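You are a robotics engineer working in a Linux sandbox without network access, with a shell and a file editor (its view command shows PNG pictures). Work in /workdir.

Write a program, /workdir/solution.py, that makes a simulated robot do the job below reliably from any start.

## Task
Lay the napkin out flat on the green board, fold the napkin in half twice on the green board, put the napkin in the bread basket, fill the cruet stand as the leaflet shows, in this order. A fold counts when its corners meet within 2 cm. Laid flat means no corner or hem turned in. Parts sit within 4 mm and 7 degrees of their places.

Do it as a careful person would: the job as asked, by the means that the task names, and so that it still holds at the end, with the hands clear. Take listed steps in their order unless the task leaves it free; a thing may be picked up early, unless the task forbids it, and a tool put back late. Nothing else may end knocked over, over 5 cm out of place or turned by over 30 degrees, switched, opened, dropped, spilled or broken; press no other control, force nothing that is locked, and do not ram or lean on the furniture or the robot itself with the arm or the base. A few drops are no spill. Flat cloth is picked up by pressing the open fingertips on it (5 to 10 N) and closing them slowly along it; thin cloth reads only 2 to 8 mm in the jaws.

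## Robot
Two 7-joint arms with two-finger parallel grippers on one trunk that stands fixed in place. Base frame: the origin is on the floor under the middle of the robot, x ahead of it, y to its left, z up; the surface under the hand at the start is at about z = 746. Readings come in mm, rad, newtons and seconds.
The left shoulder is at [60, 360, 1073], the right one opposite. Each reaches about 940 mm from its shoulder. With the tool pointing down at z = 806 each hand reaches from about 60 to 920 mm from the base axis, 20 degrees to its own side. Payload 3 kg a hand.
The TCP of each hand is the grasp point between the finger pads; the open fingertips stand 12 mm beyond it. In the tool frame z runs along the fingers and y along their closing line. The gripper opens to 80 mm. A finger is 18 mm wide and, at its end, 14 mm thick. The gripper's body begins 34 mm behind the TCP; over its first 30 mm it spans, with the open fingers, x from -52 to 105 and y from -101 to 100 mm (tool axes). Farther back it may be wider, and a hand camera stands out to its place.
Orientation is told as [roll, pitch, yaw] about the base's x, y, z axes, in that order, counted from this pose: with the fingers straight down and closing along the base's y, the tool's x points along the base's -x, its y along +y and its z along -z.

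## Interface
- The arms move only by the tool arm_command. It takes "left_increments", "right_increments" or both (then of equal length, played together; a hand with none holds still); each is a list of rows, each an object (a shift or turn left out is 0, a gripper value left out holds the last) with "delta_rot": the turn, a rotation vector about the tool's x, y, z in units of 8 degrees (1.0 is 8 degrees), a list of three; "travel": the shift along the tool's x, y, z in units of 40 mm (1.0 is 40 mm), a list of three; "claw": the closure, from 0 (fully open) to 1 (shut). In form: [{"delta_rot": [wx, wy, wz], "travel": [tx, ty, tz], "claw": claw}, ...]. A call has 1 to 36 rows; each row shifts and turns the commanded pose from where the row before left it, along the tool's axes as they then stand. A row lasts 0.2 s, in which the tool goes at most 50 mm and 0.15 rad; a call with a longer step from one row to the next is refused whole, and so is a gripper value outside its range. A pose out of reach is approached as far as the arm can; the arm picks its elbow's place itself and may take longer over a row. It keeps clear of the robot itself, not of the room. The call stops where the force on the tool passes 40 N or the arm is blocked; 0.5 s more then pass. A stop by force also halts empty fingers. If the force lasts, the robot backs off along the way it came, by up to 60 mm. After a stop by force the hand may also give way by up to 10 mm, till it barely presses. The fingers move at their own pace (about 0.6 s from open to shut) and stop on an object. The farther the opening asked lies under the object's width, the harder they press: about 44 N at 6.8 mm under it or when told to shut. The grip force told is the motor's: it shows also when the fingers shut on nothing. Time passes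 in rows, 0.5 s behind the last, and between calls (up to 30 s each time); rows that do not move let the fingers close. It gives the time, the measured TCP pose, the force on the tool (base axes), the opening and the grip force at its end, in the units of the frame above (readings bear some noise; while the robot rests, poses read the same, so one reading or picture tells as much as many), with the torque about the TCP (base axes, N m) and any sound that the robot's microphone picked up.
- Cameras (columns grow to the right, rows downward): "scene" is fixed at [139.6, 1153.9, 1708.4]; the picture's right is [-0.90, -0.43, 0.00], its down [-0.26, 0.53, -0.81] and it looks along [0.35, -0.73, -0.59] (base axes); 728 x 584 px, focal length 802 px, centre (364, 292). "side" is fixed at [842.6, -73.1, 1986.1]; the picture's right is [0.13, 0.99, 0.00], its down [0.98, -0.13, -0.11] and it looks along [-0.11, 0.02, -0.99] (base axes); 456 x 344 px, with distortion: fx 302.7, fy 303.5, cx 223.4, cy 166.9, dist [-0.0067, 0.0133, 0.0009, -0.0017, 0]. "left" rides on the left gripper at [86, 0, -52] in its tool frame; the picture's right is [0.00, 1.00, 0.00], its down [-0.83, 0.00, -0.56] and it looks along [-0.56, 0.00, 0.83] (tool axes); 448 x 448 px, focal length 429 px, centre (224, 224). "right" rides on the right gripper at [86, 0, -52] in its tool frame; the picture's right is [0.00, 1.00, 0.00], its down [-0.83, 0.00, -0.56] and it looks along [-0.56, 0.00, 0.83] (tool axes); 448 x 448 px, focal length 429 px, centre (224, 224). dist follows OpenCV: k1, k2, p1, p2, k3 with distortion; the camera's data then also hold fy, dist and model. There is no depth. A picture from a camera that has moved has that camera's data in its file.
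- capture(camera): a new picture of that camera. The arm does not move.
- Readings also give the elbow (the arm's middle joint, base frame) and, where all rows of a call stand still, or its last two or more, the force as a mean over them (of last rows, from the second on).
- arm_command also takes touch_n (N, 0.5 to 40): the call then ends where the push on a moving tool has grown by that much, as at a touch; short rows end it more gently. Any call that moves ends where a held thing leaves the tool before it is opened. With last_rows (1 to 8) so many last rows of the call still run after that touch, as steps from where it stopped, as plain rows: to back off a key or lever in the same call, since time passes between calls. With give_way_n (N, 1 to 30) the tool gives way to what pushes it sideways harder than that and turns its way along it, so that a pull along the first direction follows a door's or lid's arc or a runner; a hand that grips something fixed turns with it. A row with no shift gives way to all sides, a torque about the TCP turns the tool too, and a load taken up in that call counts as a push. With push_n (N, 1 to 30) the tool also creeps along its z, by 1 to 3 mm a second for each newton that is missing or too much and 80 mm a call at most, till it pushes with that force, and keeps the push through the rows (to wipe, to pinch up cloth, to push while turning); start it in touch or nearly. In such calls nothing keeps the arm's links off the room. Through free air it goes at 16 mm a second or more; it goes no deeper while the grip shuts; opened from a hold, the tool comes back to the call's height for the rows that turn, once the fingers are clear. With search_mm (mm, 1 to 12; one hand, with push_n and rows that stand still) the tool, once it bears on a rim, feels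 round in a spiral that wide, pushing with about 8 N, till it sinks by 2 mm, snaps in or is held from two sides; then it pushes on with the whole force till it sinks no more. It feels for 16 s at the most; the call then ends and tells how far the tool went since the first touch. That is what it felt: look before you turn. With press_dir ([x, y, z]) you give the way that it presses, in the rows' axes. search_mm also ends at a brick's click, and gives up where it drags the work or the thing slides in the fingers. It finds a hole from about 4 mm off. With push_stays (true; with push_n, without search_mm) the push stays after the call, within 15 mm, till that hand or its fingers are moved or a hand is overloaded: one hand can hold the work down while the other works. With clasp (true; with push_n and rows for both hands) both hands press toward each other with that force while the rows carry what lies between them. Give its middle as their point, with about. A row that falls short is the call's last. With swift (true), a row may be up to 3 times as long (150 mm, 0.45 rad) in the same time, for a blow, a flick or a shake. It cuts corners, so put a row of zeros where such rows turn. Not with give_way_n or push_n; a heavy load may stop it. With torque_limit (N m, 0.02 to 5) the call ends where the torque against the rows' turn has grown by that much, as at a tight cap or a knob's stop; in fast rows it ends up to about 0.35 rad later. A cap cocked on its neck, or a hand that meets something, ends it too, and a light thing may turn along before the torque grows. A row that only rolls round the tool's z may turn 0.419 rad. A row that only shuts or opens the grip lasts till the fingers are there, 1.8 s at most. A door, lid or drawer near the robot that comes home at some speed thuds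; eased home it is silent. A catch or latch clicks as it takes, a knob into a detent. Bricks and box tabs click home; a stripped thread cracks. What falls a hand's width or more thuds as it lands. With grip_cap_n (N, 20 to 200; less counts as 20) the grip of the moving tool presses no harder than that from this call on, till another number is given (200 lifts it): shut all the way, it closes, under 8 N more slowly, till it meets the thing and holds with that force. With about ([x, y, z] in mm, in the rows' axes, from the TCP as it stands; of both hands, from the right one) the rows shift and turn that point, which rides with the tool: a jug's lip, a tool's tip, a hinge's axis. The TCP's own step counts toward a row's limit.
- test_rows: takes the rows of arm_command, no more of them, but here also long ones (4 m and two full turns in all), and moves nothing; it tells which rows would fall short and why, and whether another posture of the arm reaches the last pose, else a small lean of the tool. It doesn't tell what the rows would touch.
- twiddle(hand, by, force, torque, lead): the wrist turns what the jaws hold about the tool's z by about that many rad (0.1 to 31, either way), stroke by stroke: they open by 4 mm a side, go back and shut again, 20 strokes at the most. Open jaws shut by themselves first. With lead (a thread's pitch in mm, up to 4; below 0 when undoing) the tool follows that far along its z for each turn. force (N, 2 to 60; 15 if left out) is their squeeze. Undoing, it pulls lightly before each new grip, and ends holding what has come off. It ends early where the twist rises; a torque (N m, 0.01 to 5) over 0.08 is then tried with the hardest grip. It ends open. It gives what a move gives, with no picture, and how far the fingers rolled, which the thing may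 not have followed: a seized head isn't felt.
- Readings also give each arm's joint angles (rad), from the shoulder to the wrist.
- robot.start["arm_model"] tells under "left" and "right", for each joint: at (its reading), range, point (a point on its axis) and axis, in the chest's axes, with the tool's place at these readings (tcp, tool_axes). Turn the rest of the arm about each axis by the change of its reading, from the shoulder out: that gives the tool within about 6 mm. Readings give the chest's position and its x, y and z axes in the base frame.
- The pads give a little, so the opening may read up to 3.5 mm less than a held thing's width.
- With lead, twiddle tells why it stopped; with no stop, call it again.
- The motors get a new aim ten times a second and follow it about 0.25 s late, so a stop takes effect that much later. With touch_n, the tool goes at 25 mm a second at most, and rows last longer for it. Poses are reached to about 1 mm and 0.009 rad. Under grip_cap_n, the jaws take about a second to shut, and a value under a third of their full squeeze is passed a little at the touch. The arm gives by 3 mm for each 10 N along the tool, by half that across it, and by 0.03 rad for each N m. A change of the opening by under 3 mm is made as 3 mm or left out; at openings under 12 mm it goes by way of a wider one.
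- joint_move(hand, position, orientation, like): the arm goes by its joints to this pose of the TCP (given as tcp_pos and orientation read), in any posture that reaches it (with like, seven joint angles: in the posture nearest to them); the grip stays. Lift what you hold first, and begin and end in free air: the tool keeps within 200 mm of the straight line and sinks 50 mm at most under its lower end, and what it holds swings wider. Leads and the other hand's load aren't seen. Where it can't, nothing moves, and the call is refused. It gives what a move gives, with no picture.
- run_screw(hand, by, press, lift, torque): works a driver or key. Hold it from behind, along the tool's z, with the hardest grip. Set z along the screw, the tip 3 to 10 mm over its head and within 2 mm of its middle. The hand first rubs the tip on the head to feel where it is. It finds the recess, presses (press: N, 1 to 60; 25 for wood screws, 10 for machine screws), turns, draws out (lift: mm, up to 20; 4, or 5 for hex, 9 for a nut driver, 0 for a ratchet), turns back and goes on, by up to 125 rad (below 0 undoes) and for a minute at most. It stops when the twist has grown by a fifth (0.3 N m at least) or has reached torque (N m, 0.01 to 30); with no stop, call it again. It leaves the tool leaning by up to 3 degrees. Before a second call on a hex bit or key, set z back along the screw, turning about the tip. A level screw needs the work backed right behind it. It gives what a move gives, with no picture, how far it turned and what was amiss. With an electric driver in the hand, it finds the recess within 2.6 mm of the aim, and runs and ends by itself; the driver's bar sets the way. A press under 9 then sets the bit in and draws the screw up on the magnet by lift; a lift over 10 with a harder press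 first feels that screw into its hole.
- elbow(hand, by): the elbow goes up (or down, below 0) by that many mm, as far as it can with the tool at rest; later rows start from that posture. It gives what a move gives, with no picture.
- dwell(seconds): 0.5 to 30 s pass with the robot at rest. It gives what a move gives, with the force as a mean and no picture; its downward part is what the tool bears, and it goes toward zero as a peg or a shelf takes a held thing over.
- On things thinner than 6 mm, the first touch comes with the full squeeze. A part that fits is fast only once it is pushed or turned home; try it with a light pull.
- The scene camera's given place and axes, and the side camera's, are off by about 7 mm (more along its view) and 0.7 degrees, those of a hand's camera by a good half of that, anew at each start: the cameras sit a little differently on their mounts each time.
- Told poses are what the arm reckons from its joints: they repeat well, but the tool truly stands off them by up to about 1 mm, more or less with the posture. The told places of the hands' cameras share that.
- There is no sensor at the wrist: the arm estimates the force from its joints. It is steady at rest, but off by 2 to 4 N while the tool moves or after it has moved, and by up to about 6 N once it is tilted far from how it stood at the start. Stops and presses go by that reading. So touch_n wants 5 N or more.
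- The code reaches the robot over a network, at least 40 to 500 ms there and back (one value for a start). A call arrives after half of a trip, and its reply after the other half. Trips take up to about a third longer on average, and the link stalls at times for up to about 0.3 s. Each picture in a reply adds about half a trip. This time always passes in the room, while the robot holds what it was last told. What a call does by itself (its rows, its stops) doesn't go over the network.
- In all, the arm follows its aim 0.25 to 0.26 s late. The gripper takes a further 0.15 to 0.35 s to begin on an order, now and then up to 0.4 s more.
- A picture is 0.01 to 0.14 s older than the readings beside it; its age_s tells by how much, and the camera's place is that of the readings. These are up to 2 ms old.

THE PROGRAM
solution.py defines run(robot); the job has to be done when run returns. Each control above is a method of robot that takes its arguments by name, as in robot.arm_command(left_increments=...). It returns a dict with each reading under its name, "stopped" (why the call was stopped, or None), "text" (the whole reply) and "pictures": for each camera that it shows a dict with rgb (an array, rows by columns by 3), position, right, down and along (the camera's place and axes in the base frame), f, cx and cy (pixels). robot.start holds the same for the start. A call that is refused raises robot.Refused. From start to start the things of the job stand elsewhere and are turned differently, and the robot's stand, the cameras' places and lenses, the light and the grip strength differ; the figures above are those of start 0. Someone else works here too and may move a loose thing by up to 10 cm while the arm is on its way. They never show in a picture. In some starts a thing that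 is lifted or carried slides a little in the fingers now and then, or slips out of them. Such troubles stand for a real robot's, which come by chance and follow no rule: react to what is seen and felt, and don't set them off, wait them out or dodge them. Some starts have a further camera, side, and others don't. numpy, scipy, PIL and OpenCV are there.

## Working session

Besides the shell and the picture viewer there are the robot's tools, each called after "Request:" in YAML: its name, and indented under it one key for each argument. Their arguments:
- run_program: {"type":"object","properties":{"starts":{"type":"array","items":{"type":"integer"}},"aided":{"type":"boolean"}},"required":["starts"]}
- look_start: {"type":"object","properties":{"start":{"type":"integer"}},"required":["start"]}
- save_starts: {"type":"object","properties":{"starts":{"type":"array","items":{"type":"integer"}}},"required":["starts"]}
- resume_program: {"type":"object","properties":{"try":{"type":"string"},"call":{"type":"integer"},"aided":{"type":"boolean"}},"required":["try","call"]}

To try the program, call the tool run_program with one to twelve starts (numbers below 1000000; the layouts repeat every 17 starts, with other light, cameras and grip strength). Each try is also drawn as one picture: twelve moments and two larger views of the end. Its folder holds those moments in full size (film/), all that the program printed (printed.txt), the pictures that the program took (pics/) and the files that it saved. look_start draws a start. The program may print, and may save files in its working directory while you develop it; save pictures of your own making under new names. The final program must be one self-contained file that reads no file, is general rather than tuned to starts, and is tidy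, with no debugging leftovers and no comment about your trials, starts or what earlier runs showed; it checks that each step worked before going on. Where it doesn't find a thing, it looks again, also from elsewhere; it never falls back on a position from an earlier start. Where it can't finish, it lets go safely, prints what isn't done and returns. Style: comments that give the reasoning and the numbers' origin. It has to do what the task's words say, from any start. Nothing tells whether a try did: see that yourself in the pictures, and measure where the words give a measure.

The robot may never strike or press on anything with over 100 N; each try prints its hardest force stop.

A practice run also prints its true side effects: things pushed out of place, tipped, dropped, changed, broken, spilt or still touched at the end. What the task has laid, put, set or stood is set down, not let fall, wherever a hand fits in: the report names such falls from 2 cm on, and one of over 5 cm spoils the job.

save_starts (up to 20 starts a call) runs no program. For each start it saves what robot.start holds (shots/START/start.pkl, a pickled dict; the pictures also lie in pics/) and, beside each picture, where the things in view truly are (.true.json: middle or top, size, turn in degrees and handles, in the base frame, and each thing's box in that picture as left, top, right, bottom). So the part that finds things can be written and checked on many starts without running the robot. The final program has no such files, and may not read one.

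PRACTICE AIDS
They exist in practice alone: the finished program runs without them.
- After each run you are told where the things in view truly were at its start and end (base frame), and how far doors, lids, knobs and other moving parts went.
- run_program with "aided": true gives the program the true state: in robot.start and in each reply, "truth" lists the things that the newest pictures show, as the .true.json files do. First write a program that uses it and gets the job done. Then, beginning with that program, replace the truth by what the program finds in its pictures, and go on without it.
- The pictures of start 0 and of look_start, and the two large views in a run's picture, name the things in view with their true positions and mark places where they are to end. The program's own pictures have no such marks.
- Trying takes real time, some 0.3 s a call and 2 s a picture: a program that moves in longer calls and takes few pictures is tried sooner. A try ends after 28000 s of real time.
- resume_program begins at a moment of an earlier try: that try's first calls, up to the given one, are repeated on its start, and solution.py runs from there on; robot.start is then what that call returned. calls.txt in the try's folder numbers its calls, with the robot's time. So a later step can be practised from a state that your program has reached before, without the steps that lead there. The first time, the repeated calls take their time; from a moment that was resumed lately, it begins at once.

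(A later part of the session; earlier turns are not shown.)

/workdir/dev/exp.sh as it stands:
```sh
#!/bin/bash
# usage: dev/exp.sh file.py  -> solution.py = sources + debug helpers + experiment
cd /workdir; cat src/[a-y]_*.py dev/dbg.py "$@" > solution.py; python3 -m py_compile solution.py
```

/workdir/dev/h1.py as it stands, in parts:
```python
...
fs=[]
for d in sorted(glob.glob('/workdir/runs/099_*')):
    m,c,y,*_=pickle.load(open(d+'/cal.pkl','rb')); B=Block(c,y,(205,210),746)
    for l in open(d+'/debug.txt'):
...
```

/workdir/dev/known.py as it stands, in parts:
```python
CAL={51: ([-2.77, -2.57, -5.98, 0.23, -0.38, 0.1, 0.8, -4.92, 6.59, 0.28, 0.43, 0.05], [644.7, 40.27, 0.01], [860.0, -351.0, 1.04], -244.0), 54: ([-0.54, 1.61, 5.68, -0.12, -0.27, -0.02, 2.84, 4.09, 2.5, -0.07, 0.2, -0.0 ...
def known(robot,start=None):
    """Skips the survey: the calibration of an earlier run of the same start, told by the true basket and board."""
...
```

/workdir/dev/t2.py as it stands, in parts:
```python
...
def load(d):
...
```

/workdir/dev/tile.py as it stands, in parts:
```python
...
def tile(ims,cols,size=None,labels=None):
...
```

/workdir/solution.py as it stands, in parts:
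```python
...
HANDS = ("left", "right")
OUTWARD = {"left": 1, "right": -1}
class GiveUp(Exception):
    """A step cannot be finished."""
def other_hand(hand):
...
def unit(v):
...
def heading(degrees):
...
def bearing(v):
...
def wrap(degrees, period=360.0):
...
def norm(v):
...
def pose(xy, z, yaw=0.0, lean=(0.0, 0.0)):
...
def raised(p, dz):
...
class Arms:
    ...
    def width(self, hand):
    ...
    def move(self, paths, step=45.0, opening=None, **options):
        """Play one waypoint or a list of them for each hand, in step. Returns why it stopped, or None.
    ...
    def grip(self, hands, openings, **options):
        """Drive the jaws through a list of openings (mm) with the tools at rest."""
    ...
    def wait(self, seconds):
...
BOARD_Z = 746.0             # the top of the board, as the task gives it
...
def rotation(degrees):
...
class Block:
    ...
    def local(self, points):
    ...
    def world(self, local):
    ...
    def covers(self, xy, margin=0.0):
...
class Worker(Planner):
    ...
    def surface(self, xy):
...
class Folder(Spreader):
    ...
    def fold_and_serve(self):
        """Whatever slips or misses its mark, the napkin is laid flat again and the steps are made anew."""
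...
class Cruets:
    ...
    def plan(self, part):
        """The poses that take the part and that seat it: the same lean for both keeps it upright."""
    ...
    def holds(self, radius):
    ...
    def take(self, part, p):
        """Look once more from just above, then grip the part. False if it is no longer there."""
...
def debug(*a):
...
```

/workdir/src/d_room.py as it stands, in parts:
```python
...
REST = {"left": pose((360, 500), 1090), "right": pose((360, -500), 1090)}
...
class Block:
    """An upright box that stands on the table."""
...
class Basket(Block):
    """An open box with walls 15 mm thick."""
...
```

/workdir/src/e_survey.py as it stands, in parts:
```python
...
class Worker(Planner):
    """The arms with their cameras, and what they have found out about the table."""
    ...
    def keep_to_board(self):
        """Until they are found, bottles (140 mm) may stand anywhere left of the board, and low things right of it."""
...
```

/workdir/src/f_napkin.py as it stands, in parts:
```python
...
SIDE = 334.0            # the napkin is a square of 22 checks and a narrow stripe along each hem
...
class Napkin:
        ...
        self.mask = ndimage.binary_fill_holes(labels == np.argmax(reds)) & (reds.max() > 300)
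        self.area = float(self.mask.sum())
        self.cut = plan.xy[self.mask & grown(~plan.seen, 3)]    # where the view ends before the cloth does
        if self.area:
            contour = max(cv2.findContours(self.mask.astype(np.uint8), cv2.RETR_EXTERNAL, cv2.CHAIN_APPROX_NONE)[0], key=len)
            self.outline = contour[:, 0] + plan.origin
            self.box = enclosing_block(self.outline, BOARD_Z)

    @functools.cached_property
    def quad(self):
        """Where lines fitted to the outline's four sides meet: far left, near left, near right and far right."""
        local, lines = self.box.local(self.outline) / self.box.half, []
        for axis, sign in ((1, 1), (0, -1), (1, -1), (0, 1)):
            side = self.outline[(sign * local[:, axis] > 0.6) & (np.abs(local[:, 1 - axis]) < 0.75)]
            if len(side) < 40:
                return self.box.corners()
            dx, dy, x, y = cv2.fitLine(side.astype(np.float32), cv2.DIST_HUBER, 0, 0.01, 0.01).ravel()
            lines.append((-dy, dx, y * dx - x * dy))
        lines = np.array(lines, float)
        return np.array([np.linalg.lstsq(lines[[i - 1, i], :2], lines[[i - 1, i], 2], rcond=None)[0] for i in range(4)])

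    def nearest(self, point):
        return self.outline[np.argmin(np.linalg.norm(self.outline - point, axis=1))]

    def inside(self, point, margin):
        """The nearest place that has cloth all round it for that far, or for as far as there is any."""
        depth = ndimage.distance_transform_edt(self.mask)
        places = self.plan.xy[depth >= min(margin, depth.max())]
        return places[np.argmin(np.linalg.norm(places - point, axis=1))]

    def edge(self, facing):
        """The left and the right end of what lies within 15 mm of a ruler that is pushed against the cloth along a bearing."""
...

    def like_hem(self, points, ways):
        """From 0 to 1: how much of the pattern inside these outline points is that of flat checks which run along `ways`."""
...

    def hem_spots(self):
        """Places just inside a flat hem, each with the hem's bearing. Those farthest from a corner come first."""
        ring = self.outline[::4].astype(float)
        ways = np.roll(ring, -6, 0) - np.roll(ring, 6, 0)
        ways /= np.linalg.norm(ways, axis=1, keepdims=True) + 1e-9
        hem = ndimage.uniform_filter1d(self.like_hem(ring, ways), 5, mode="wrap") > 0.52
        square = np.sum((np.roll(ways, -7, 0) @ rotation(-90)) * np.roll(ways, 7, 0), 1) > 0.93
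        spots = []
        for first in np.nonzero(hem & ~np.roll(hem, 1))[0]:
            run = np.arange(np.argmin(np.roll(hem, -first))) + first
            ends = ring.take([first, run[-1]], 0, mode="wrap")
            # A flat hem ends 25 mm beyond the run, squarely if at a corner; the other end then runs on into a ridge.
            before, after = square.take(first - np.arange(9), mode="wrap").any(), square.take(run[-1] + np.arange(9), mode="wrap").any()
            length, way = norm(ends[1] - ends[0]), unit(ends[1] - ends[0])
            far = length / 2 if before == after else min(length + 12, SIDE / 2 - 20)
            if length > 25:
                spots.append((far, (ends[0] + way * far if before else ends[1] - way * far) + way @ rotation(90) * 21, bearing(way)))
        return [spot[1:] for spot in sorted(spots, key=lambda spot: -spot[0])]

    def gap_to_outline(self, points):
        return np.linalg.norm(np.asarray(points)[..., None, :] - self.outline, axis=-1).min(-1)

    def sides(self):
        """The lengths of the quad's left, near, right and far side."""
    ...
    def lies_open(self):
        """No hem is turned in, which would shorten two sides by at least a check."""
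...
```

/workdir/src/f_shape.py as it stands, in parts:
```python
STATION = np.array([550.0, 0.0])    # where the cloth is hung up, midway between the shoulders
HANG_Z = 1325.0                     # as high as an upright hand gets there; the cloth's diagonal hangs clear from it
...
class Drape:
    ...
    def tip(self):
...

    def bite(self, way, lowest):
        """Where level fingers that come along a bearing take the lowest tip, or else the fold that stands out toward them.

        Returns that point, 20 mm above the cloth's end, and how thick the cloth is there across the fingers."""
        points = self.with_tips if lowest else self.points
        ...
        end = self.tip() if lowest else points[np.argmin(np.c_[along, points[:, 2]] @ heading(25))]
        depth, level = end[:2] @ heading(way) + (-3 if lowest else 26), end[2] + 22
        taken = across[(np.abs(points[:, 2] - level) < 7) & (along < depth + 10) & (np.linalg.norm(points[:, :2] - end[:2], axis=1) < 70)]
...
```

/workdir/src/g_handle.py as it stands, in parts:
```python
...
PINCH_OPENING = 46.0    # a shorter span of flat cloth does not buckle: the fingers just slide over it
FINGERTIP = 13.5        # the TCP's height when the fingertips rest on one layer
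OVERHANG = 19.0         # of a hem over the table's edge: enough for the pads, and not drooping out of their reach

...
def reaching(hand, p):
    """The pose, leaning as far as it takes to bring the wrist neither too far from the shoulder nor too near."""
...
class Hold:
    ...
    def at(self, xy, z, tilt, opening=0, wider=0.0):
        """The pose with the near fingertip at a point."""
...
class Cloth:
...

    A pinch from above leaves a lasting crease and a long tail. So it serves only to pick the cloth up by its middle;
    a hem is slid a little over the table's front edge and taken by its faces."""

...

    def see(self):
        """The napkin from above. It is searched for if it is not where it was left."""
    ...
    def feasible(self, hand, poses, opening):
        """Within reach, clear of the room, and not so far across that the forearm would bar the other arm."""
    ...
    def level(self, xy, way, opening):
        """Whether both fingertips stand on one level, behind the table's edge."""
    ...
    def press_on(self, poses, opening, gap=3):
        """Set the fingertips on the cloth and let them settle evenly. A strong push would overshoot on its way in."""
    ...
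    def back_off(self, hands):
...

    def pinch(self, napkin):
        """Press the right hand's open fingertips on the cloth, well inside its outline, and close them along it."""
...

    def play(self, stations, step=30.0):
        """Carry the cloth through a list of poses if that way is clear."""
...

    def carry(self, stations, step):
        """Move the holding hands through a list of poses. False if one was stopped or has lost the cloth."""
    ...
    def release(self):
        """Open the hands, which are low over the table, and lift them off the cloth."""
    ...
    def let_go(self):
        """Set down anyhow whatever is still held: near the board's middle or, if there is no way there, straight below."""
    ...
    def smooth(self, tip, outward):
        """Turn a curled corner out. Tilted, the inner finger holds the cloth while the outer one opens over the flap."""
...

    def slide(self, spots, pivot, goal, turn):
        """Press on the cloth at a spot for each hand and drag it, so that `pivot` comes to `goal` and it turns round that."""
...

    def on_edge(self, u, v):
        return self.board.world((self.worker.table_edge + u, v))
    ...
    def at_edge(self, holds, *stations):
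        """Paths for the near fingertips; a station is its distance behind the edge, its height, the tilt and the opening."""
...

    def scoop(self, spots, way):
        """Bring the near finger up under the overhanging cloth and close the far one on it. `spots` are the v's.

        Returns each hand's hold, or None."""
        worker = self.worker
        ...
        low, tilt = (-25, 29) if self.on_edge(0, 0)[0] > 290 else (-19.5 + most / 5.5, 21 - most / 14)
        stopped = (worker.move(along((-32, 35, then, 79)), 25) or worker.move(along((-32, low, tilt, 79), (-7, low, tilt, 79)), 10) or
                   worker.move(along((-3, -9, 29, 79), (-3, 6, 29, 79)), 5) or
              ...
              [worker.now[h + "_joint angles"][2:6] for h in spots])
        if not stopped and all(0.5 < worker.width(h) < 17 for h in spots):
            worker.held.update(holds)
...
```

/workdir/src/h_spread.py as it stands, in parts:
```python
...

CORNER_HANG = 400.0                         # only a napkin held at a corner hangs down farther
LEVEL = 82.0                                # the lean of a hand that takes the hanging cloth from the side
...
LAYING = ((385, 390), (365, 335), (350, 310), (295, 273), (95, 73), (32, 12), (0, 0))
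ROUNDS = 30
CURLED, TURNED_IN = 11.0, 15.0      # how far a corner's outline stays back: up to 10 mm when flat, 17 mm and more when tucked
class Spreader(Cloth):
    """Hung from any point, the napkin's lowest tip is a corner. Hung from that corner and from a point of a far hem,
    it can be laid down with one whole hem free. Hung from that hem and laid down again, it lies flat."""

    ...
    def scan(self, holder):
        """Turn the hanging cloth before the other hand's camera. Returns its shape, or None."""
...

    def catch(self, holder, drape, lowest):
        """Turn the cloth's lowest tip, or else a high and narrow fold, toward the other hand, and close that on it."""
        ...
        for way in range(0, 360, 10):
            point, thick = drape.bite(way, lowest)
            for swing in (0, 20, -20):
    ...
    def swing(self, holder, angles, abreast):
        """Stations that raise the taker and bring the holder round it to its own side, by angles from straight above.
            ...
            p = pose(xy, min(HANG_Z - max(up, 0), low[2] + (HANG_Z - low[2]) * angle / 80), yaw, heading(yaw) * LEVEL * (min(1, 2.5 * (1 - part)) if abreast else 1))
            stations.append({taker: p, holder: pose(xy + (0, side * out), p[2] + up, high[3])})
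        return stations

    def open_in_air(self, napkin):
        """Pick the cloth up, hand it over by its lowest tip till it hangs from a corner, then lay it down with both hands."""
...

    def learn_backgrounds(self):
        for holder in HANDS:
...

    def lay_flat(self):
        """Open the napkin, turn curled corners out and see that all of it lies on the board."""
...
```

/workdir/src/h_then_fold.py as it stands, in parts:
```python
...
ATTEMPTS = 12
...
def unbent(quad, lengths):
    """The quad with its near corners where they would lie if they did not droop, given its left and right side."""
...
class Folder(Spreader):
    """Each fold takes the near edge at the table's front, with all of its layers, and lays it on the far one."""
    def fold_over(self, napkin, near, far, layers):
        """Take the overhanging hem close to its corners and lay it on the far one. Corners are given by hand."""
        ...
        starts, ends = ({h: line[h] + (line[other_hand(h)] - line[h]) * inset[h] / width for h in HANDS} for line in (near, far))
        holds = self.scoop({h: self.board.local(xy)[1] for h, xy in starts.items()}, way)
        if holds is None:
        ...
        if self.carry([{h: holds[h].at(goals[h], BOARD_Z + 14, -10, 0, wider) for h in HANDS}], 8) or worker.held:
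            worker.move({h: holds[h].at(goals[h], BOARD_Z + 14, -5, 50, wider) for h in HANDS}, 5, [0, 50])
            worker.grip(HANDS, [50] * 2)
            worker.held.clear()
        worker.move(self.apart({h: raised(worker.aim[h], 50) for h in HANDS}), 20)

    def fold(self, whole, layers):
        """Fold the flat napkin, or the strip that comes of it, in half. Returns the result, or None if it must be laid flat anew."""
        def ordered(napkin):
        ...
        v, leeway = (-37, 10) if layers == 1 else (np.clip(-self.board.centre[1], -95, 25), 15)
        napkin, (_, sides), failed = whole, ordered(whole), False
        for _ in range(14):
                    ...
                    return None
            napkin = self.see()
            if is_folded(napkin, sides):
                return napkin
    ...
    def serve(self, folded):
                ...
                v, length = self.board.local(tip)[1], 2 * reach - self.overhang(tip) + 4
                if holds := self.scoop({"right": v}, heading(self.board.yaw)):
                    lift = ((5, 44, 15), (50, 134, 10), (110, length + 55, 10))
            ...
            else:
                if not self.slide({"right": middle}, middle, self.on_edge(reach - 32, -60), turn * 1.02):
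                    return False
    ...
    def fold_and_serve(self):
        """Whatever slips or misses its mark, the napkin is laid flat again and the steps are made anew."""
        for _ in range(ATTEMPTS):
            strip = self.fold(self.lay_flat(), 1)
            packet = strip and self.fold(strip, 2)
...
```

```bash
cd /workdir; python3 - <<'E'
def edit(path, *pairs):
    s=open(path).read()
    for p in pairs:
        if len(p)==2:
            assert s.count(p[0])==1,(path,p[0][:60],s.count(p[0])); s=s.replace(*p)
        else:
            a=s.index(p[0]); b=s.index(p[1],a) if p[1] else len(s); s=s[:a]+p[2]+s[b:]
    open(path,'w').write(s)
open('dev/edit.py','w').write('''def edit(path, *pairs):
    s=open(path).read()
    for p in pairs:
        if len(p)==2:
            assert s.count(p[0])==1,(path,p[0][:60],s.count(p[0])); s=s.replace(*p)
        else:
            a=s.index(p[0]); b=s.index(p[1],a) if p[1] else len(s); s=s[:a]+p[2]+s[b:]
    open(path,'w').write(s)
''')
edit('src/f_napkin.py',
('    def inside(self','    def edge(self','''    @functools.cached_property
    def depth(self):
        return ndimage.distance_transform_edt(self.mask)

    def inside(self, point, margin):
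        """The nearest place that has cloth all round it for that far, or for as far as there is any."""
        places = self.plan.xy[self.depth >= min(margin, self.depth.max())]
        return places[np.argmin(np.linalg.norm(places - point, axis=1))]

'''),
('    def hem_spots','    def gap_to_outline','''    def hem_spots(self):
        """Places just inside a flat hem, each with the bearing into the cloth. Those farthest from a corner come first."""
        ring = self.outline[::4].astype(float)
        ways = np.roll(ring, -6, 0) - np.roll(ring, 6, 0)
        ways /= np.linalg.norm(ways, axis=1, keepdims=True) + 1e-9
        hem = ndimage.uniform_filter1d(self.like_hem(ring, ways), 5, mode="wrap") > 0.5
        square = np.sum((np.roll(ways, -7, 0) @ rotation(-90)) * np.roll(ways, 7, 0), 1) > 0.93
        spots = []
        for first in np.nonzero(hem & ~np.roll(hem, 1))[0]:
            run = (np.arange(np.argmin(np.roll(hem, -first))) + first) % len(ring)
            # A flat hem ends 25 mm beyond such a run: squarely at a corner, or else in a ridge, where it may still be taken.
            before, after = square.take(first - np.arange(9), mode="wrap").any(), square.take(run[-1] + np.arange(9), mode="wrap").any()
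            run, onward = (run, 1) if before else (run[::-1], -1)
            far = np.linalg.norm(ring[run] - ring[run[0]], axis=1)
            wish = far[-1] / 2 if before == after else np.clip(far[-1] + 4, 64, SIDE / 2 - 20)
            i = np.argmin(np.abs(far - wish))
            inward = ways[run[max(i - 2, 0)]] @ rotation(90)
            if far[-1] > (25 if before == after else 10):
                spots.append((far[i], ring[run[i]] + rotation(bearing(inward)) @ (21, onward * (wish - far[i])), bearing(inward)))
        return [spot[1:] for spot in sorted(spots, key=lambda spot: -spot[0])]

'''))
edit('src/f_shape.py',
('def bite(self, way, lowest):','def bite(self, way, lowest, above):'),
("Returns that point, 20 mm above the cloth's end, and","Returns that point, so far above the cloth's end, and"),
("end[2] + 22","end[2] + above"))
edit('src/g_handle.py',
("OVERHANG = 19.0         # of a hem over the table's edge: enough for the pads, and not drooping out of their reach",
 "OVERHANG = 17.0         # of a hem over the table's edge: enough for the pads, and not drooping out of their reach"),
('''    A pinch from above leaves a lasting crease and a long tail. So it serves only to pick the cloth up by its middle;
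    a hem is slid a little over the table's front edge and taken by its faces."""''',
'''    A pinch from above leaves a lasting crease and a long tail. So it serves only to pick the heap up;
    to be laid or folded, a hem is slid a little over the table's front edge and taken by its faces."""'''),
('    def pinch(self','    def play(self','''    def pinch(self, napkin, by_hem):
        """Press the right hand's open fingertips on the cloth and close them along it: along a hem, or well inside.

        Returns whether it was on a hem."""
        worker, plans = self.worker, []
        opening = PINCH_OPENING + 10 * min(len(self.missed), 3)
        for rank, (xy, inward) in enumerate(napkin.hem_spots() if by_hem else []):
            plans += [(10 * rank + 15 * abs(turns) - 300, xy, wrap(inward - 60) + 60 + 180 * turns) for turns in (0, 1, -1)]
        depth = napkin.depth[::10, ::10]
        inner = depth > min(40, depth.max() - 10)
        for xy, deep in zip(napkin.plan.xy[::10, ::10][inner], depth[inner]):
            cost = norm(xy - (500, -250)) / 20 - min(deep, 70)
            plans += [(cost + abs(wrap(yaw - 90 - 90 * len(self.missed), 180)) / 30, xy, yaw) for yaw in (0, 45, 90, 135)]
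        for _, xy, yaw in sorted(plans, key=lambda plan: plan[0] + sum(100 * (norm(plan[1] - spot) < 25) for spot in self.missed)):
            p = reaching("right", pose(xy, worker.surface(xy) + FINGERTIP, yaw))
            if self.level(xy, heading(yaw + 90), opening) and self.feasible("right", p[None], opening)[0]:
                break
        else:
            raise GiveUp("the napkin lies out of reach")
        if self.press_on({"right": p}, opening, gap=14):
            worker.grip(["right"], [opening] * 2 + list(np.linspace(opening, 0, 13)[1:]) + [0] * 2, push_n=10)
            worker.held.add("right")
            debug("pinch", p, napkin.plan.at(napkin.depth, xy[None]), worker.width("right"))
            self.carry([{"right": raised(worker.aim["right"], 50)}], 12)
        self.missed = [] if worker.held else self.missed + [xy]
        return by_hem and napkin.gap_to_outline(xy) < 35

'''),
('    def slide(self','    def on_edge','''    def tracks(self, spots, pivot, goal, turn):
        """The ways of hands that press on the cloth at these spots while it slides, or None if there is no room for them."""
        if len(spots) == 2:
            # Two hands press with shut fingers and keep their cameras away from each other.
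            line = wrap(bearing(spots["left"] - spots["right"]) - 90) + 90
            opening, yaws = 0, {"left": [line - 180], "right": [line]}
        else:
            opening, yaws = 80, {"right": [45 - turn / 2 + more for more in (0, 45, -45, 90, -90, 135)]}
        middle, tracks = np.mean(list(spots.values()), 0), {}
        for hand, spot in spots.items():
            for yaw in yaws[hand] if self.board.covers(spot, -10) else []:
                # Where one hand is behind the other, both lean apart to make room for their wrists.
                track = np.array([pose(pivot + (goal - pivot) * part + rotation(turn * part) @ (spot - pivot), BOARD_Z + FINGERTIP + 1,
                                       yaw + turn * part, rotation(turn * part) @ unit(middle - spot) * (10, 0)) for part in np.linspace(0, 1, 10)])
                if hand not in tracks and self.feasible(hand, track, opening).all():
                    tracks[hand] = track
        return tracks if len(tracks) == len(spots) else None

    def pairs(self, napkin, middle, facing):
        """Spots for both hands on a line across a bearing. The left hand may have to make room for the bottles."""
        for left, slant in itertools.product((115, 90, 60, 30), (0, 25, -25)):
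            across = heading(facing + 90 + slant)
            spots = {"left": napkin.inside(middle + across * left, 28), "right": napkin.inside(middle - across * min(230 - left, 135), 28)}
            if norm(spots["left"] - spots["right"]) > 185:
                yield spots

    def slide(self, choices, pivot, goal, turn):
        """Press on the cloth and drag it, so that `pivot` comes to `goal` and it turns round that.

        Each choice is a spot for the right hand or for both; the first one that there is room for is taken."""
        worker = self.worker
        tracks = next(filter(None, (self.tracks(spots, pivot, goal, turn) for spots in choices)), None)
        debug("slide", pivot, goal, turn, tracks and [track[0][:2] for track in tracks.values()])
        if not tracks or not self.press_on({h: track[0] for h, track in tracks.items()}, 80 * (len(tracks) == 1)):
            return False
        stopped = worker.move({h: track[1:] - track[0] + worker.aim[h] for h, track in tracks.items()}, 12, push_n=8)
        self.back_off(tracks)
        self.place = goal + rotation(turn) @ (self.place - pivot)
        return not stopped

    def centre(self, napkin, goal, turn):
        """Bring the cloth's middle to a goal and turn it. It is drawn by its leading part, since pushed cloth rucks up."""
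        middle = napkin.box.centre
        ahead = middle + unit(goal - middle) * min(norm(goal - middle) * 2, 70)
        return (abs(turn) > 8 and self.slide(self.pairs(napkin, ahead, self.board.yaw - turn / 2), middle, goal, turn) or
                self.slide([{"right": napkin.inside(spot, 50)} for spot in np.linspace(ahead, goal, 4)], middle, goal, np.clip(turn, -30, 30)))

'''),
('def scoop(self, spots, way):','def scoop(self, spots, way, thickest):'),
("(-7, low, tilt, 79)","(-3.5, low, tilt, 79)"),
("all(0.5 < worker.width(h) < 17 for h in spots)","all(0.5 < worker.width(h) < thickest for h in spots)"),
("Returns each hand's hold, or None.","Returns each hand's hold, or None if the jaws are empty or read more than `thickest`."),
)
edit('src/h_spread.py',
("CORNER_HANG = 400.0                         # only a napkin held at a corner hangs down farther",
 "HEM_HANG, CORNER_HANG = 290.0, 398.0        # how far the napkin hangs down at least, when held at a hem and at a corner"),
('''    """Hung from any point, the napkin's lowest tip is a corner. Hung from that corner and from a point of a far hem,
    it can be laid down with one whole hem free. Hung from that hem and laid down again, it lies flat."""''',
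'''    """Hung from any point, the napkin's lowest tip is a corner. Hung from a corner and from a point of a far hem,
    it can be laid down with one whole hem free. Hung from that hem and laid down again, it lies flat."""'''),
("def catch(self, holder, drape, lowest):","def catch(self, holder, drape, lowest, above):"),
("drape.bite(way, lowest)","drape.bite(way, lowest, above)"),
('''holder: pose(xy + (0, side * out), p[2] + up, high[3])})''','''holder: pose(xy + (0, side * out), p[2] + up, high[3] - (90 * side + high[3]) * part * abreast)})'''),
('    def open_in_air','    def learn_backgrounds','''    def open_in_air(self, napkin, by_hem):
        """Hang the cloth up by a hem and its lowest tip, or else hand it over till it hangs from a corner, and take a
        fold of a far hem. Then lay it down with both hands."""
        worker, holder = self.worker, "right"
        by_hem = self.pinch(napkin, by_hem)
        lifted = raised(worker.aim[holder], 330)
        lifted[0] = max(lifted[0], 440)     # higher up the hand must keep this far from its shoulder
        if not worker.held or not self.play([{holder: reaching(holder, lifted)}, {holder: pose(STATION, HANG_Z, 150)}], 40):
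            return
        self.place = STATION
        for turns_left in range(4, -1, -1):
            drape = self.scan(holder)
            hang = worker.aim[holder][2] - drape.tip()[2] if drape else 0
            if hang < 130:
                return
            # Folded cloth ends in several tips; taken by less, the lowest one may come alone.
            if not self.catch(holder, drape, hang < CORNER_HANG, 22 if turns_left > 2 else 12):
                continue
            by_hem &= HEM_HANG < hang < CORNER_HANG
            if by_hem or hang >= CORNER_HANG or not turns_left:
                span = norm(worker.aim["left"][:3] - worker.aim["right"][:3]) - 12
                # A line from a hem to a far corner is 30 degrees off square to that hem; held so, the cloth hangs flat.
                if self.play(self.swing(holder, (20, 45, 68, 90, 120)[:4 + by_hem], True)):
                    self.lay(span * math.cos(math.radians(30 * by_hem)), -1, span / 2 * by_hem)
                return
            self.play(self.swing(holder, (20, 45, 70, 95, 125), False))
            if len(worker.held) < 2:
                return
            worker.grip([holder], [20, 40, 60, 80])
            worker.held.remove(holder)
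            holder = other_hand(holder)

    def lay(self, span, cloth_side, lower=0.0):
        """Draw the hanging cloth down over the board, so that it lies beyond the hands (1) or before them (-1).

        A right hand that is `lower` comes down sooner and stays there."""
        worker, way, short = self.worker, heading(self.board.yaw) * cloth_side, {"left": 0.0, "right": lower}
        # The left hand keeps off the bottles. At the end the fingers lean toward the cloth, so that it leaves them flat.
        ends = {h: self.board.world((-168 if cloth_side > 0 else 122, min(-20, 92 - span / 2) + OUTWARD[h] * span / 2)) for h in HANDS}
        stations = [{h: reaching(h, pose(ends[h] + way * max(far, short[h]), BOARD_Z + 28 + max(high - short[h], 0), worker.aim[h][3],
                                         way * 20 * (high - short[h] < 70 or high < 100))) for h in HANDS} for far, high in LAYING]
        self.place = (ends["left"] + ends["right"]) / 2 + way * 150
        debug("lay", span, cloth_side, stations[-1])
        if self.play(stations[:1]):
            worker.wait(0.7)
            if self.play(stations[1:], 22):
                self.release()

    def slide_hem(self, napkin, hem, turn, goal):
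        """Bring a hem's middle to a goal and turn it, with the hands on the cloth behind it."""
        facing = self.board.yaw - turn
        return self.slide(self.pairs(napkin, hem + heading(facing) * 95, facing), hem, goal, turn)

    def free_hem(self, napkin):
        """The edge that is most likely a whole hem, as its length and two points near its ends; or None.

        Of a cloth that is all but open any side will do, since a hem that is turned in shortens both of its neighbours."""
        def worth(turn):
            left, right = napkin.edge(self.board.yaw + turn)
            points = np.array([napkin.nearest(point) for point in np.linspace(left, right, 9)[2:-2]])
            return norm(left - right) + 70 * napkin.like_hem(points, np.tile(unit(left - right), (5, 1))).mean() - abs(turn) / 4
        most = 100 if napkin.area > 0.85 * SIDE ** 2 else 56
        left, right = napkin.edge(self.board.yaw + max(range(-most, most + 1, 2), key=worth))
        inset = unit(right - left) * 32
        spots = napkin.nearest(left + inset), napkin.nearest(right - inset)
        return (norm(right - left), *spots) if norm(spots[0] - spots[1]) > 175 else None

    def lay_again(self, napkin, left, right, cloth_side):
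        """Take an edge at two points, let the cloth hang from it and lay it down anew. False if it had to be moved first."""
        span, turn = norm(left - right), wrap(self.board.yaw + 90 - bearing(left - right))
        v = min(90 - span / 2, max(-self.board.centre[1], -90))
        if abs(turn) > 45 or not self.slide_hem(napkin, (left + right) / 2, turn, self.on_edge(-OVERHANG - 1, v)):
            self.centre(napkin, self.board.world((-25, -30)), turn)
            return False
        if holds := self.scoop({h: v + OUTWARD[h] * span / 2 for h in HANDS}, heading(self.board.yaw), 17):
            lift = self.at_edge(holds, (10, 50, 20, 0), (70, 180, 15, 0))
            if self.carry([{h: lift[h][i] for h in HANDS} for i in range(2)], 20):
                self.lay(span - 3, cloth_side)
        return True

'''),
('    def lay_flat',None,'''    def lay_flat(self, folded):
        """Open the napkin, turn curled corners out and see that all of it lies on the board.

        A pinch would take both layers of a `folded` one at its hem."""
        board, smoothed, side = self.board, 0, 0
        hung, patience = 2 * folded, 0
        self.learn_backgrounds()
        for _ in range(ROUNDS):
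            napkin = self.see()
            spread, middle, goal = napkin.area / SIDE ** 2, napkin.box.centre, board.world((-10, -20))
            debug("t", self.worker.now["time"], "area", spread, (napkin.sides(), napkin.dents()) if spread > 0.8 else "")
            if napkin.lies_open():
                dents = napkin.dents()[0]
                if (not board.covers(napkin.quad, 2).all() or board.local(middle)[1] > 5) and norm(goal - middle) > 12:
                    self.centre(napkin, goal, board.yaw - napkin.box.yaw)
                    continue
                if dents.max() > (CURLED, TURNED_IN, math.inf)[smoothed]:
                    for corner in napkin.quad[dents > CURLED]:
                        self.smooth(napkin.nearest(corner), unit(corner - middle))
                    smoothed += 1
                    continue
                if dents.max() < TURNED_IN and board.covers(napkin.quad, 8).all():
                    return napkin
            # Cloth that shows little more than half of its area lies double; it is given one turn, straight from the air.
            smoothed, least = 0, 0.47 if side == 0 and hung > 2 * folded else 0.58
            hem = self.free_hem(napkin) if spread > least and patience < (7 if spread > 0.87 else 4) else None
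            debug("hem", hem, side, patience)
            if hem is None:
                self.open_in_air(napkin, hung % 3 < 2)
                hung, patience, side = hung + 1, 0, 0
            elif self.overhang(napkin.outline).max() > 3:
                self.centre(napkin, middle + heading(board.yaw) * 60, 0)
                patience += 0.5
            else:
                # An edge that is not a whole hem, or has been tried, goes to the far side, which brings the other one near.
                wish = 1 if hem[0] > SIDE - 25 and side != 1 else -1
                laid = self.lay_again(napkin, *hem[1:], wish)
                side, patience = (wish, patience + 1) if laid else (side, patience + 0.75)
        self.let_go()
        raise GiveUp("the napkin does not lie flat")
'''))
edit('src/h_then_fold.py',
("for h, xy in starts.items()}, way)","for h, xy in starts.items()}, way, 2.1 + 0.7 * layers)"),
('''            worker.move({h: holds[h].at(goals[h], BOARD_Z + 14, -5, 50, wider) for h in HANDS}, 5, [0, 50])
            worker.grip(HANDS, [50] * 2)
            worker.held.clear()
''','''            worker.move({h: holds[h].at(goals[h], BOARD_Z + 15, -1, 36, wider) for h in HANDS}, 5, [0, 36])
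            worker.grip(HANDS, [36] * 2)
            worker.held.clear()
            # A hem that still leans on the near finger would rise with it. So that one draws back, then strokes the hem over.
            stroke = ((-12, 16), (-12, 26), (8, 12 + 3 * layers), (24, 4 + 5 * layers))
            worker.move({h: [holds[h].at(goals[h] + way * ahead, BOARD_Z + high, 2, 36, wider) for ahead, high in stroke] for h in HANDS}, 6)
'''),
('        napkin, (_, sides), failed = whole','            napkin = self.see()\n            if is_folded','''        # One layer droops more than two, which may not be flush besides.
        overhang = OVERHANG + (-2, 3)[layers - 1]
        napkin, (_, sides), failures, failed = whole, ordered(whole), 0, False
        for _ in range(14):
            far_left, near_left, near_right, far_right = quad = unbent(ordered(napkin)[0], sides[::2])
            hem, middle = (near_left + near_right) / 2, quad.mean(0)
            turn = wrap(self.board.yaw + 90 - bearing(near_left - near_right))
            debug("hem", self.overhang([near_left, near_right]), self.board.local(hem), turn)
            if not failed and np.abs(self.overhang([near_left, near_right]) - overhang).max() < 4 and abs(self.board.local(hem)[1] - v) < leeway:
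                self.fold_over(napkin, {"left": near_left, "right": near_right}, {"left": far_left, "right": far_right}, layers)
                failures, failed = failures + 1, True
            elif failed and layers == 1 and failures % 2 == 0:
                # After two misses, another hem is brought to the front.
                self.centre(napkin, self.board.world((-10, -20)), turn + 90)
                return None
            else:
                if layers == 1:
                    choices = self.pairs(napkin, hem + heading(self.board.yaw - turn) * 95, self.board.yaw - turn)
                else:
                    choices = [{h: middle + unit(middle - hem) * far for h, far in zip(HANDS, (-82, 125))}]
                # A hem that has been let fall hangs straight down; drawn back onto the table, it straightens.
                goal, failed = self.on_edge(15 if failed else -overhang - 1, v), False
                if not self.slide(choices, middle, goal + rotation(turn) @ (middle - hem), turn):
                    return None
'''),
('self.scoop({"right": v}, heading(self.board.yaw))','self.scoop({"right": v}, heading(self.board.yaw), 8)'),
('self.slide({"right": middle}, middle,','self.slide([{"right": middle}], middle,'),
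('''        for _ in range(ATTEMPTS):
            strip = self.fold(self.lay_flat(), 1)''','''        for attempt in range(ATTEMPTS):
            strip = self.fold(self.lay_flat(attempt > 0), 1)'''),
)
E
grep -h -A1 "^hem \[[0-9]" runs/099*/debug.txt | grep "^scoop" | cut -c1-40; dev/exp.sh src/z_main.py dev/w1.py; python dev/names.py solution.py; cd dev; python3 h1.py 1
```

```text
scoop None [1.80 1.80] [0.00 0.00] [[-0.
scoop None [2.20 2.90] [-4.0 -4.0] [[0.1
scoop None [1.70 1.70] [0.00 2.24] [[-0.
scoop None [3.6 2.20] [-4.0 -4.0] [[0.36
scoop None [2.20 1.70] [0.00 0.00] [[-0.
scoop None [0.00 2.10] [0.00 20.0] [[-0.
scoop None [0.00 1.70] [0.00 20.0] [[-0.
scoop None [0.00 2.00] [0.00 10.0] [[-0.
scoop None [12.5 2.00] [0.00 9.8] [[-0.5
scoop None [1.80 1.80] [0.19 20.0] [[-0.
scoop None [1.80 1.80] [5.4 4.5] [[0.24 
scoop None [2.10 2.10] [-4.0 -4.0] [[0.5
scoop None [1.80 2.00] [3.8 0.00] [[0.10
scoop None [2.40 2.20] [-4.0 -4.0] [[0.1
scoop None [1.80 1.80] [0.00 0.00] [[0.1
scoop None [2.40 2.20] [-4.0 -4.0] [[-0.
undefined set()
unused ['OFFSET', 'nap', 'os', 'overview', 'peek', 'time']
attrs undefined set()
```

View /workdir/view/a.png

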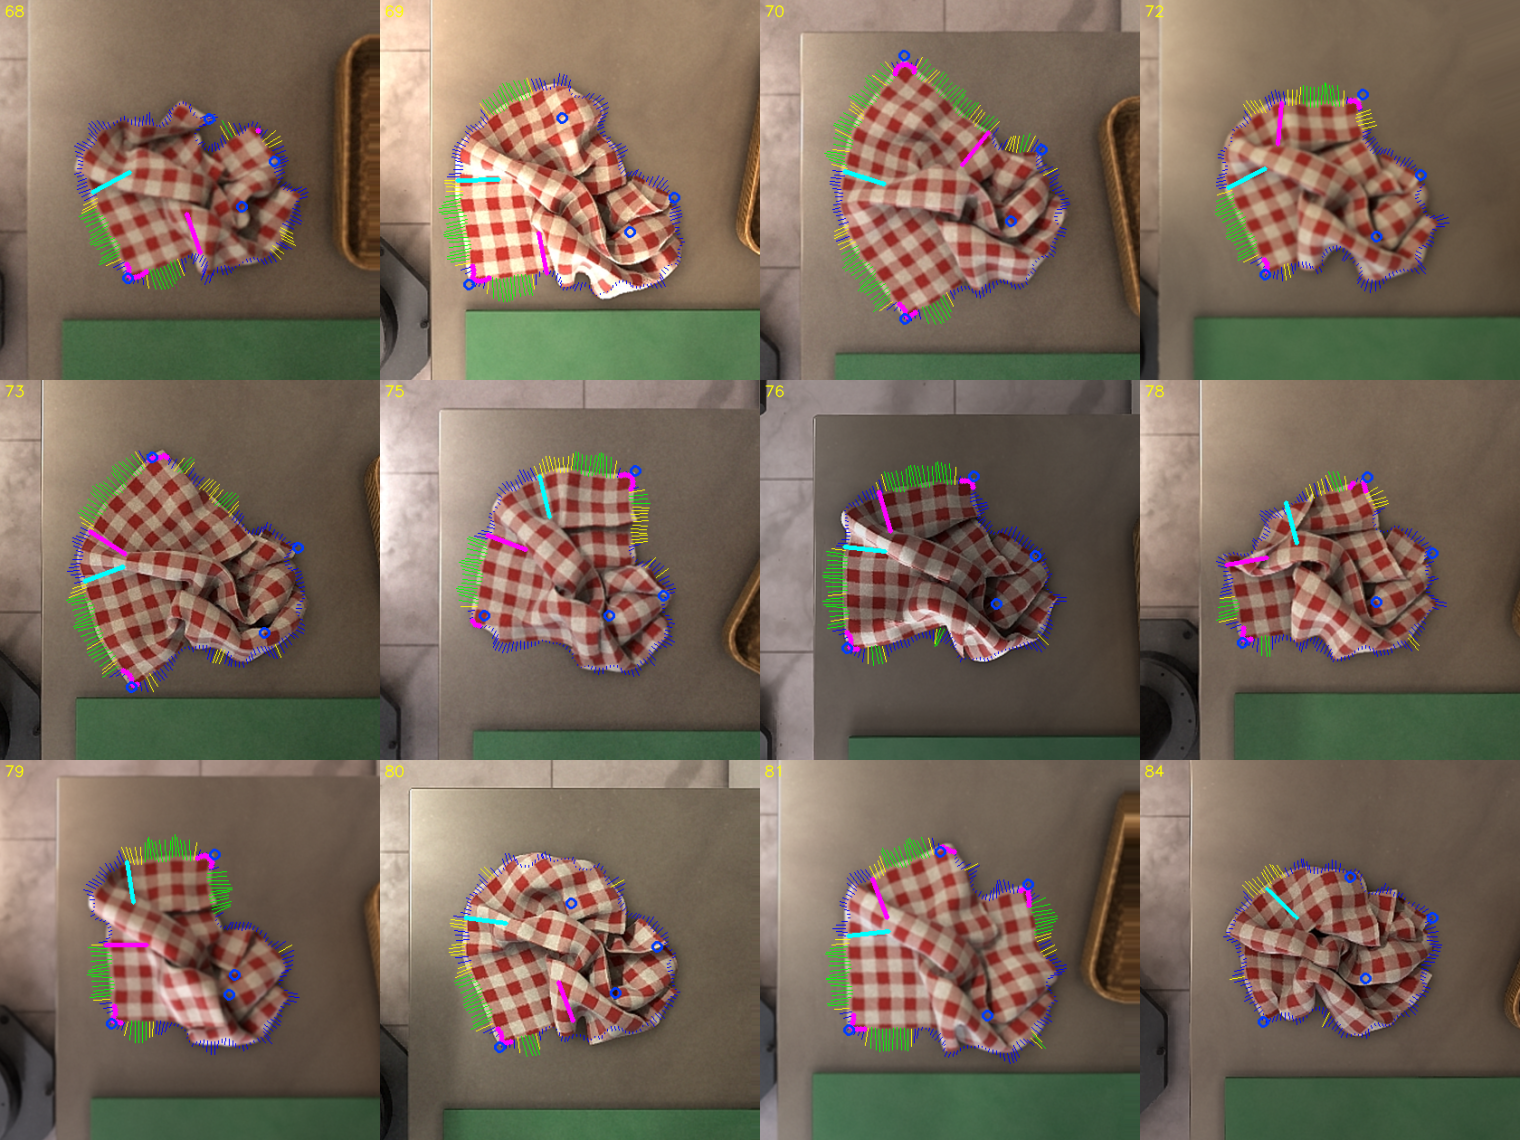

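```bash
cd /workdir; python3 - <<'E'
import pickle,glob,numpy as np,re
s=open('dev/known.py').read()
exec(s.split('\n')[0])
old=CAL; CAL={k:v for k,v in old.items() if k in (54,60)}
for d in sorted(glob.glob('runs/099_*')):
    m,c,y,b,by,e=pickle.load(open(d+'/cal.pkl','rb'))
    CAL[int(d.split('start')[1])]=(np.r_[m['left'],m['right']].round(2).tolist(),np.r_[c,y].round(2).tolist(),np.r_[b,by].round(1).tolist(),round(float(e),1))
open('dev/known.py','w').write('CAL='+repr(CAL)+'\n'+s.split('\n',1)[1])
for k,v in CAL.items(): print(k,k%17,v[1:])
E
cat > dev/k3.py <<'E'
from base import *
def debug(*a):
    if 'no clear' in a[0]: print('   ',a[0])
exec(open('/workdir/dev/known.py').read().split('\n')[0])
import __main__, base
base.debug=debug
class Fake:
    start={h+k:v for h in HANDS for k,v in (('_joint angles',[0]*7),('_orientation',[0,0,0]),('_tcp_pos',REST[h][:3]),('_grip_width',2))}
for s,(m,c,b,e) in CAL.items():
    res=[]
    for yaw in (-40,80,200):
      for hang in (300,385):
        A=Worker(Fake()); A.board=Block(c[:2],c[2],(205,210),746); A.table_edge=e; A.basket=Basket(b[:2],b[2],(123,123),782); A.keep_to_board()
        def move(paths,*a,**k):
            for h,p in paths.items(): A.aim[h]=np.atleast_2d(p)[-1].copy()
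        A.move=move; A.wait=lambda t:0; C=Folder(A); done=[]; C.release=lambda:done.append(1); A.held={'left','right'}
        A.aim={'right':pose(STATION,HANG_Z,yaw),'left':pose(STATION+(10,20),HANG_Z-hang+22,-90,heading(-90)*LEVEL)}
        span=norm(A.aim['left'][:3]-A.aim['right'][:3])-12
        ok=C.play(C.swing('right',(20,45,68,90,120),True))
        if ok: C.lay(span*math.cos(math.radians(30)),-1,span/2)
        res.append((int(ok),len(done)))
    print(s,res,A.aim['left'].round(),A.aim['right'].round())
E
cd dev; python3 k3.py
```

```text
54 3 ([643.83, 90.92, 0.13], [870.0, -301.0, 12.4], -243.0)
60 9 ([543.13, 38.91, 0.08], [760.0, -325.0, -3.1], -243.0)
68 0 ([643.59, 40.43, 0.02], [859.4, -350.2, 1.3], -243.1)
69 1 ([594.76, -11.61, -0.06], [823.1, -388.7, 10.4], -244.5)
70 2 ([645.2, -58.44, 0.06], [864.4, -438.7, -9.7], -244.4)
72 4 ([544.63, -59.82, 0.01], [843.9, -408.0, -0.8], -243.5)
73 5 ([594.96, -58.6, 0.12], [843.0, -437.2, -10.2], -244.5)
75 7 ([695.28, -9.53, 0.09], [916.1, -360.4, 28.3], -244.7)
76 8 ([695.92, -59.34, -0.11], [931.7, -408.9, -3.5], -244.8)
78 10 ([493.22, -10.28, -0.1], [740.5, -357.9, 20.0], -242.3)
79 11 ([594.45, 39.83, 0.0], [825.6, -310.5, -9.8], -243.3)
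80 12 ([544.27, 39.37, -0.06], [848.8, -287.3, 1.7], -243.7)
81 13 ([593.83, 90.23, 0.08], [822.8, -304.7, 13.0], -243.9)
84 16 ([644.51, 89.71, 0.0], [895.8, -248.4, 23.2], -243.9)
54 [(1, 1), (1, 1), (1, 1), (1, 1), (1, 1), (1, 1)] [766. 183. 774. -90. -14.  -2.] [ 590. -122.  774.   90.  -20.   -0.]
60 [(1, 1), (1, 1), (1, 1), (1, 1), (1, 1), (1, 1)] [665. 131. 774. -90. -20.  -0.] [ 490. -174.  774.   90.  -20.   -0.]
68 [(1, 1), (1, 1), (1, 1), (1, 1), (1, 1), (1, 1)] [766. 132. 774. -90. -11.  -3.] [ 590. -172.  774.   90.  -20.   -0.]
69 [(1, 1), (1, 1), (1, 1), (1, 1), (1, 1), (1, 1)] [717.  80. 774. -90. -20.   0.] [ 541. -224.  774.   90.  -20.    0.]
70 [(1, 1), (1, 1), (1, 1), (1, 1), (1, 1), (1, 1)] [767.  34. 774. -90.  -4.  -8.] [ 592. -271.  774.   90.  -20.   -0.]
72 [(1, 1), (1, 1), (1, 1), (1, 1), (1, 1), (1, 1)] [667.  32. 774. -90. -20.  -0.] [ 491. -272.  774.   90.  -20.   -0.]
73 [(1, 1), (1, 1), (1, 1), (1, 1), (1, 1), (1, 1)] [717.  34. 774. -90. -15.  -3.] [ 542. -271.  774.   90.  -20.   -0.]
75 [(1, 1), (1, 1), (1, 1), (1, 1), (1, 1), (1, 1)] [817.  83. 774. -90.   5.  -9.] [ 642. -222.  774.   90.  -20.   -0.]
76 [(1, 1), (1, 1), (1, 1), (1, 1), (1, 1), (1, 1)] [818.  32. 774. -90.  10. -13.] [ 642. -272.  774.   90.  -20.    0.]
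78 [(1, 1), (1, 1), (1, 1), (1, 1), (1, 1), (1, 1)] [615.  82. 774. -90. -20.   0.] [ 439. -223.  774.   90.  -20.    0.]
79 [(1, 1), (1, 1), (1, 1), (1, 1), (1, 1), (1, 1)] [716. 132. 774. -90. -20.  -0.] [ 541. -173.  774.   90.  -20.   -0.]
80 [(1, 1), (1, 1), (1, 1), (1, 1), (1, 1), (1, 1)] [666. 131. 774. -90. -20.   0.] [ 490. -173.  774.   90.  -20.    0.]
81 [(1, 1), (1, 1), (1, 1), (1, 1), (1, 1), (1, 1)] [716. 182. 774. -90. -20.  -0.] [ 540. -122.  774.   90.  -20.   -0.]
84 [(1, 1), (1, 1), (1, 1), (1, 1), (1, 1), (1, 1)] [767. 182. 774. -90. -14.  -1.] [ 591. -123.  774.   90.  -20.   -0.]
```

```bash
cd /workdir; cat > dev/w3.py <<'E'
LIMIT=470
class Late(Exception): pass
def run(robot):
    robot,A=known(robot); C=Folder(A); old=C.see; scan=C.scan
    def see():
        N=old()
        if A.now['time']>LIMIT+60*(N.area<0.55*SIDE**2 and N.dents()[1]<12): raise Late()
        return N
    def scan2(h):
        if A.now['time']>LIMIT: raise Late()
        return scan(h)
    C.see=see; C.scan=scan2
    try: C.fold_and_serve(); debug('SERVED',A.now['time'])
    except (GiveUp,Late) as e: debug('GIVEUP',repr(e))
E
dev/exp.sh dev/known.py dev/arm0.py dev/w3.py; python dev/names.py solution.py
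```

```text
undefined set()
unused ['Cruets', 'OFFSET', 'feel_table_edge', 'fill', 'nap', 'os', 'overview', 'peek', 'time']
attrs undefined set()
```

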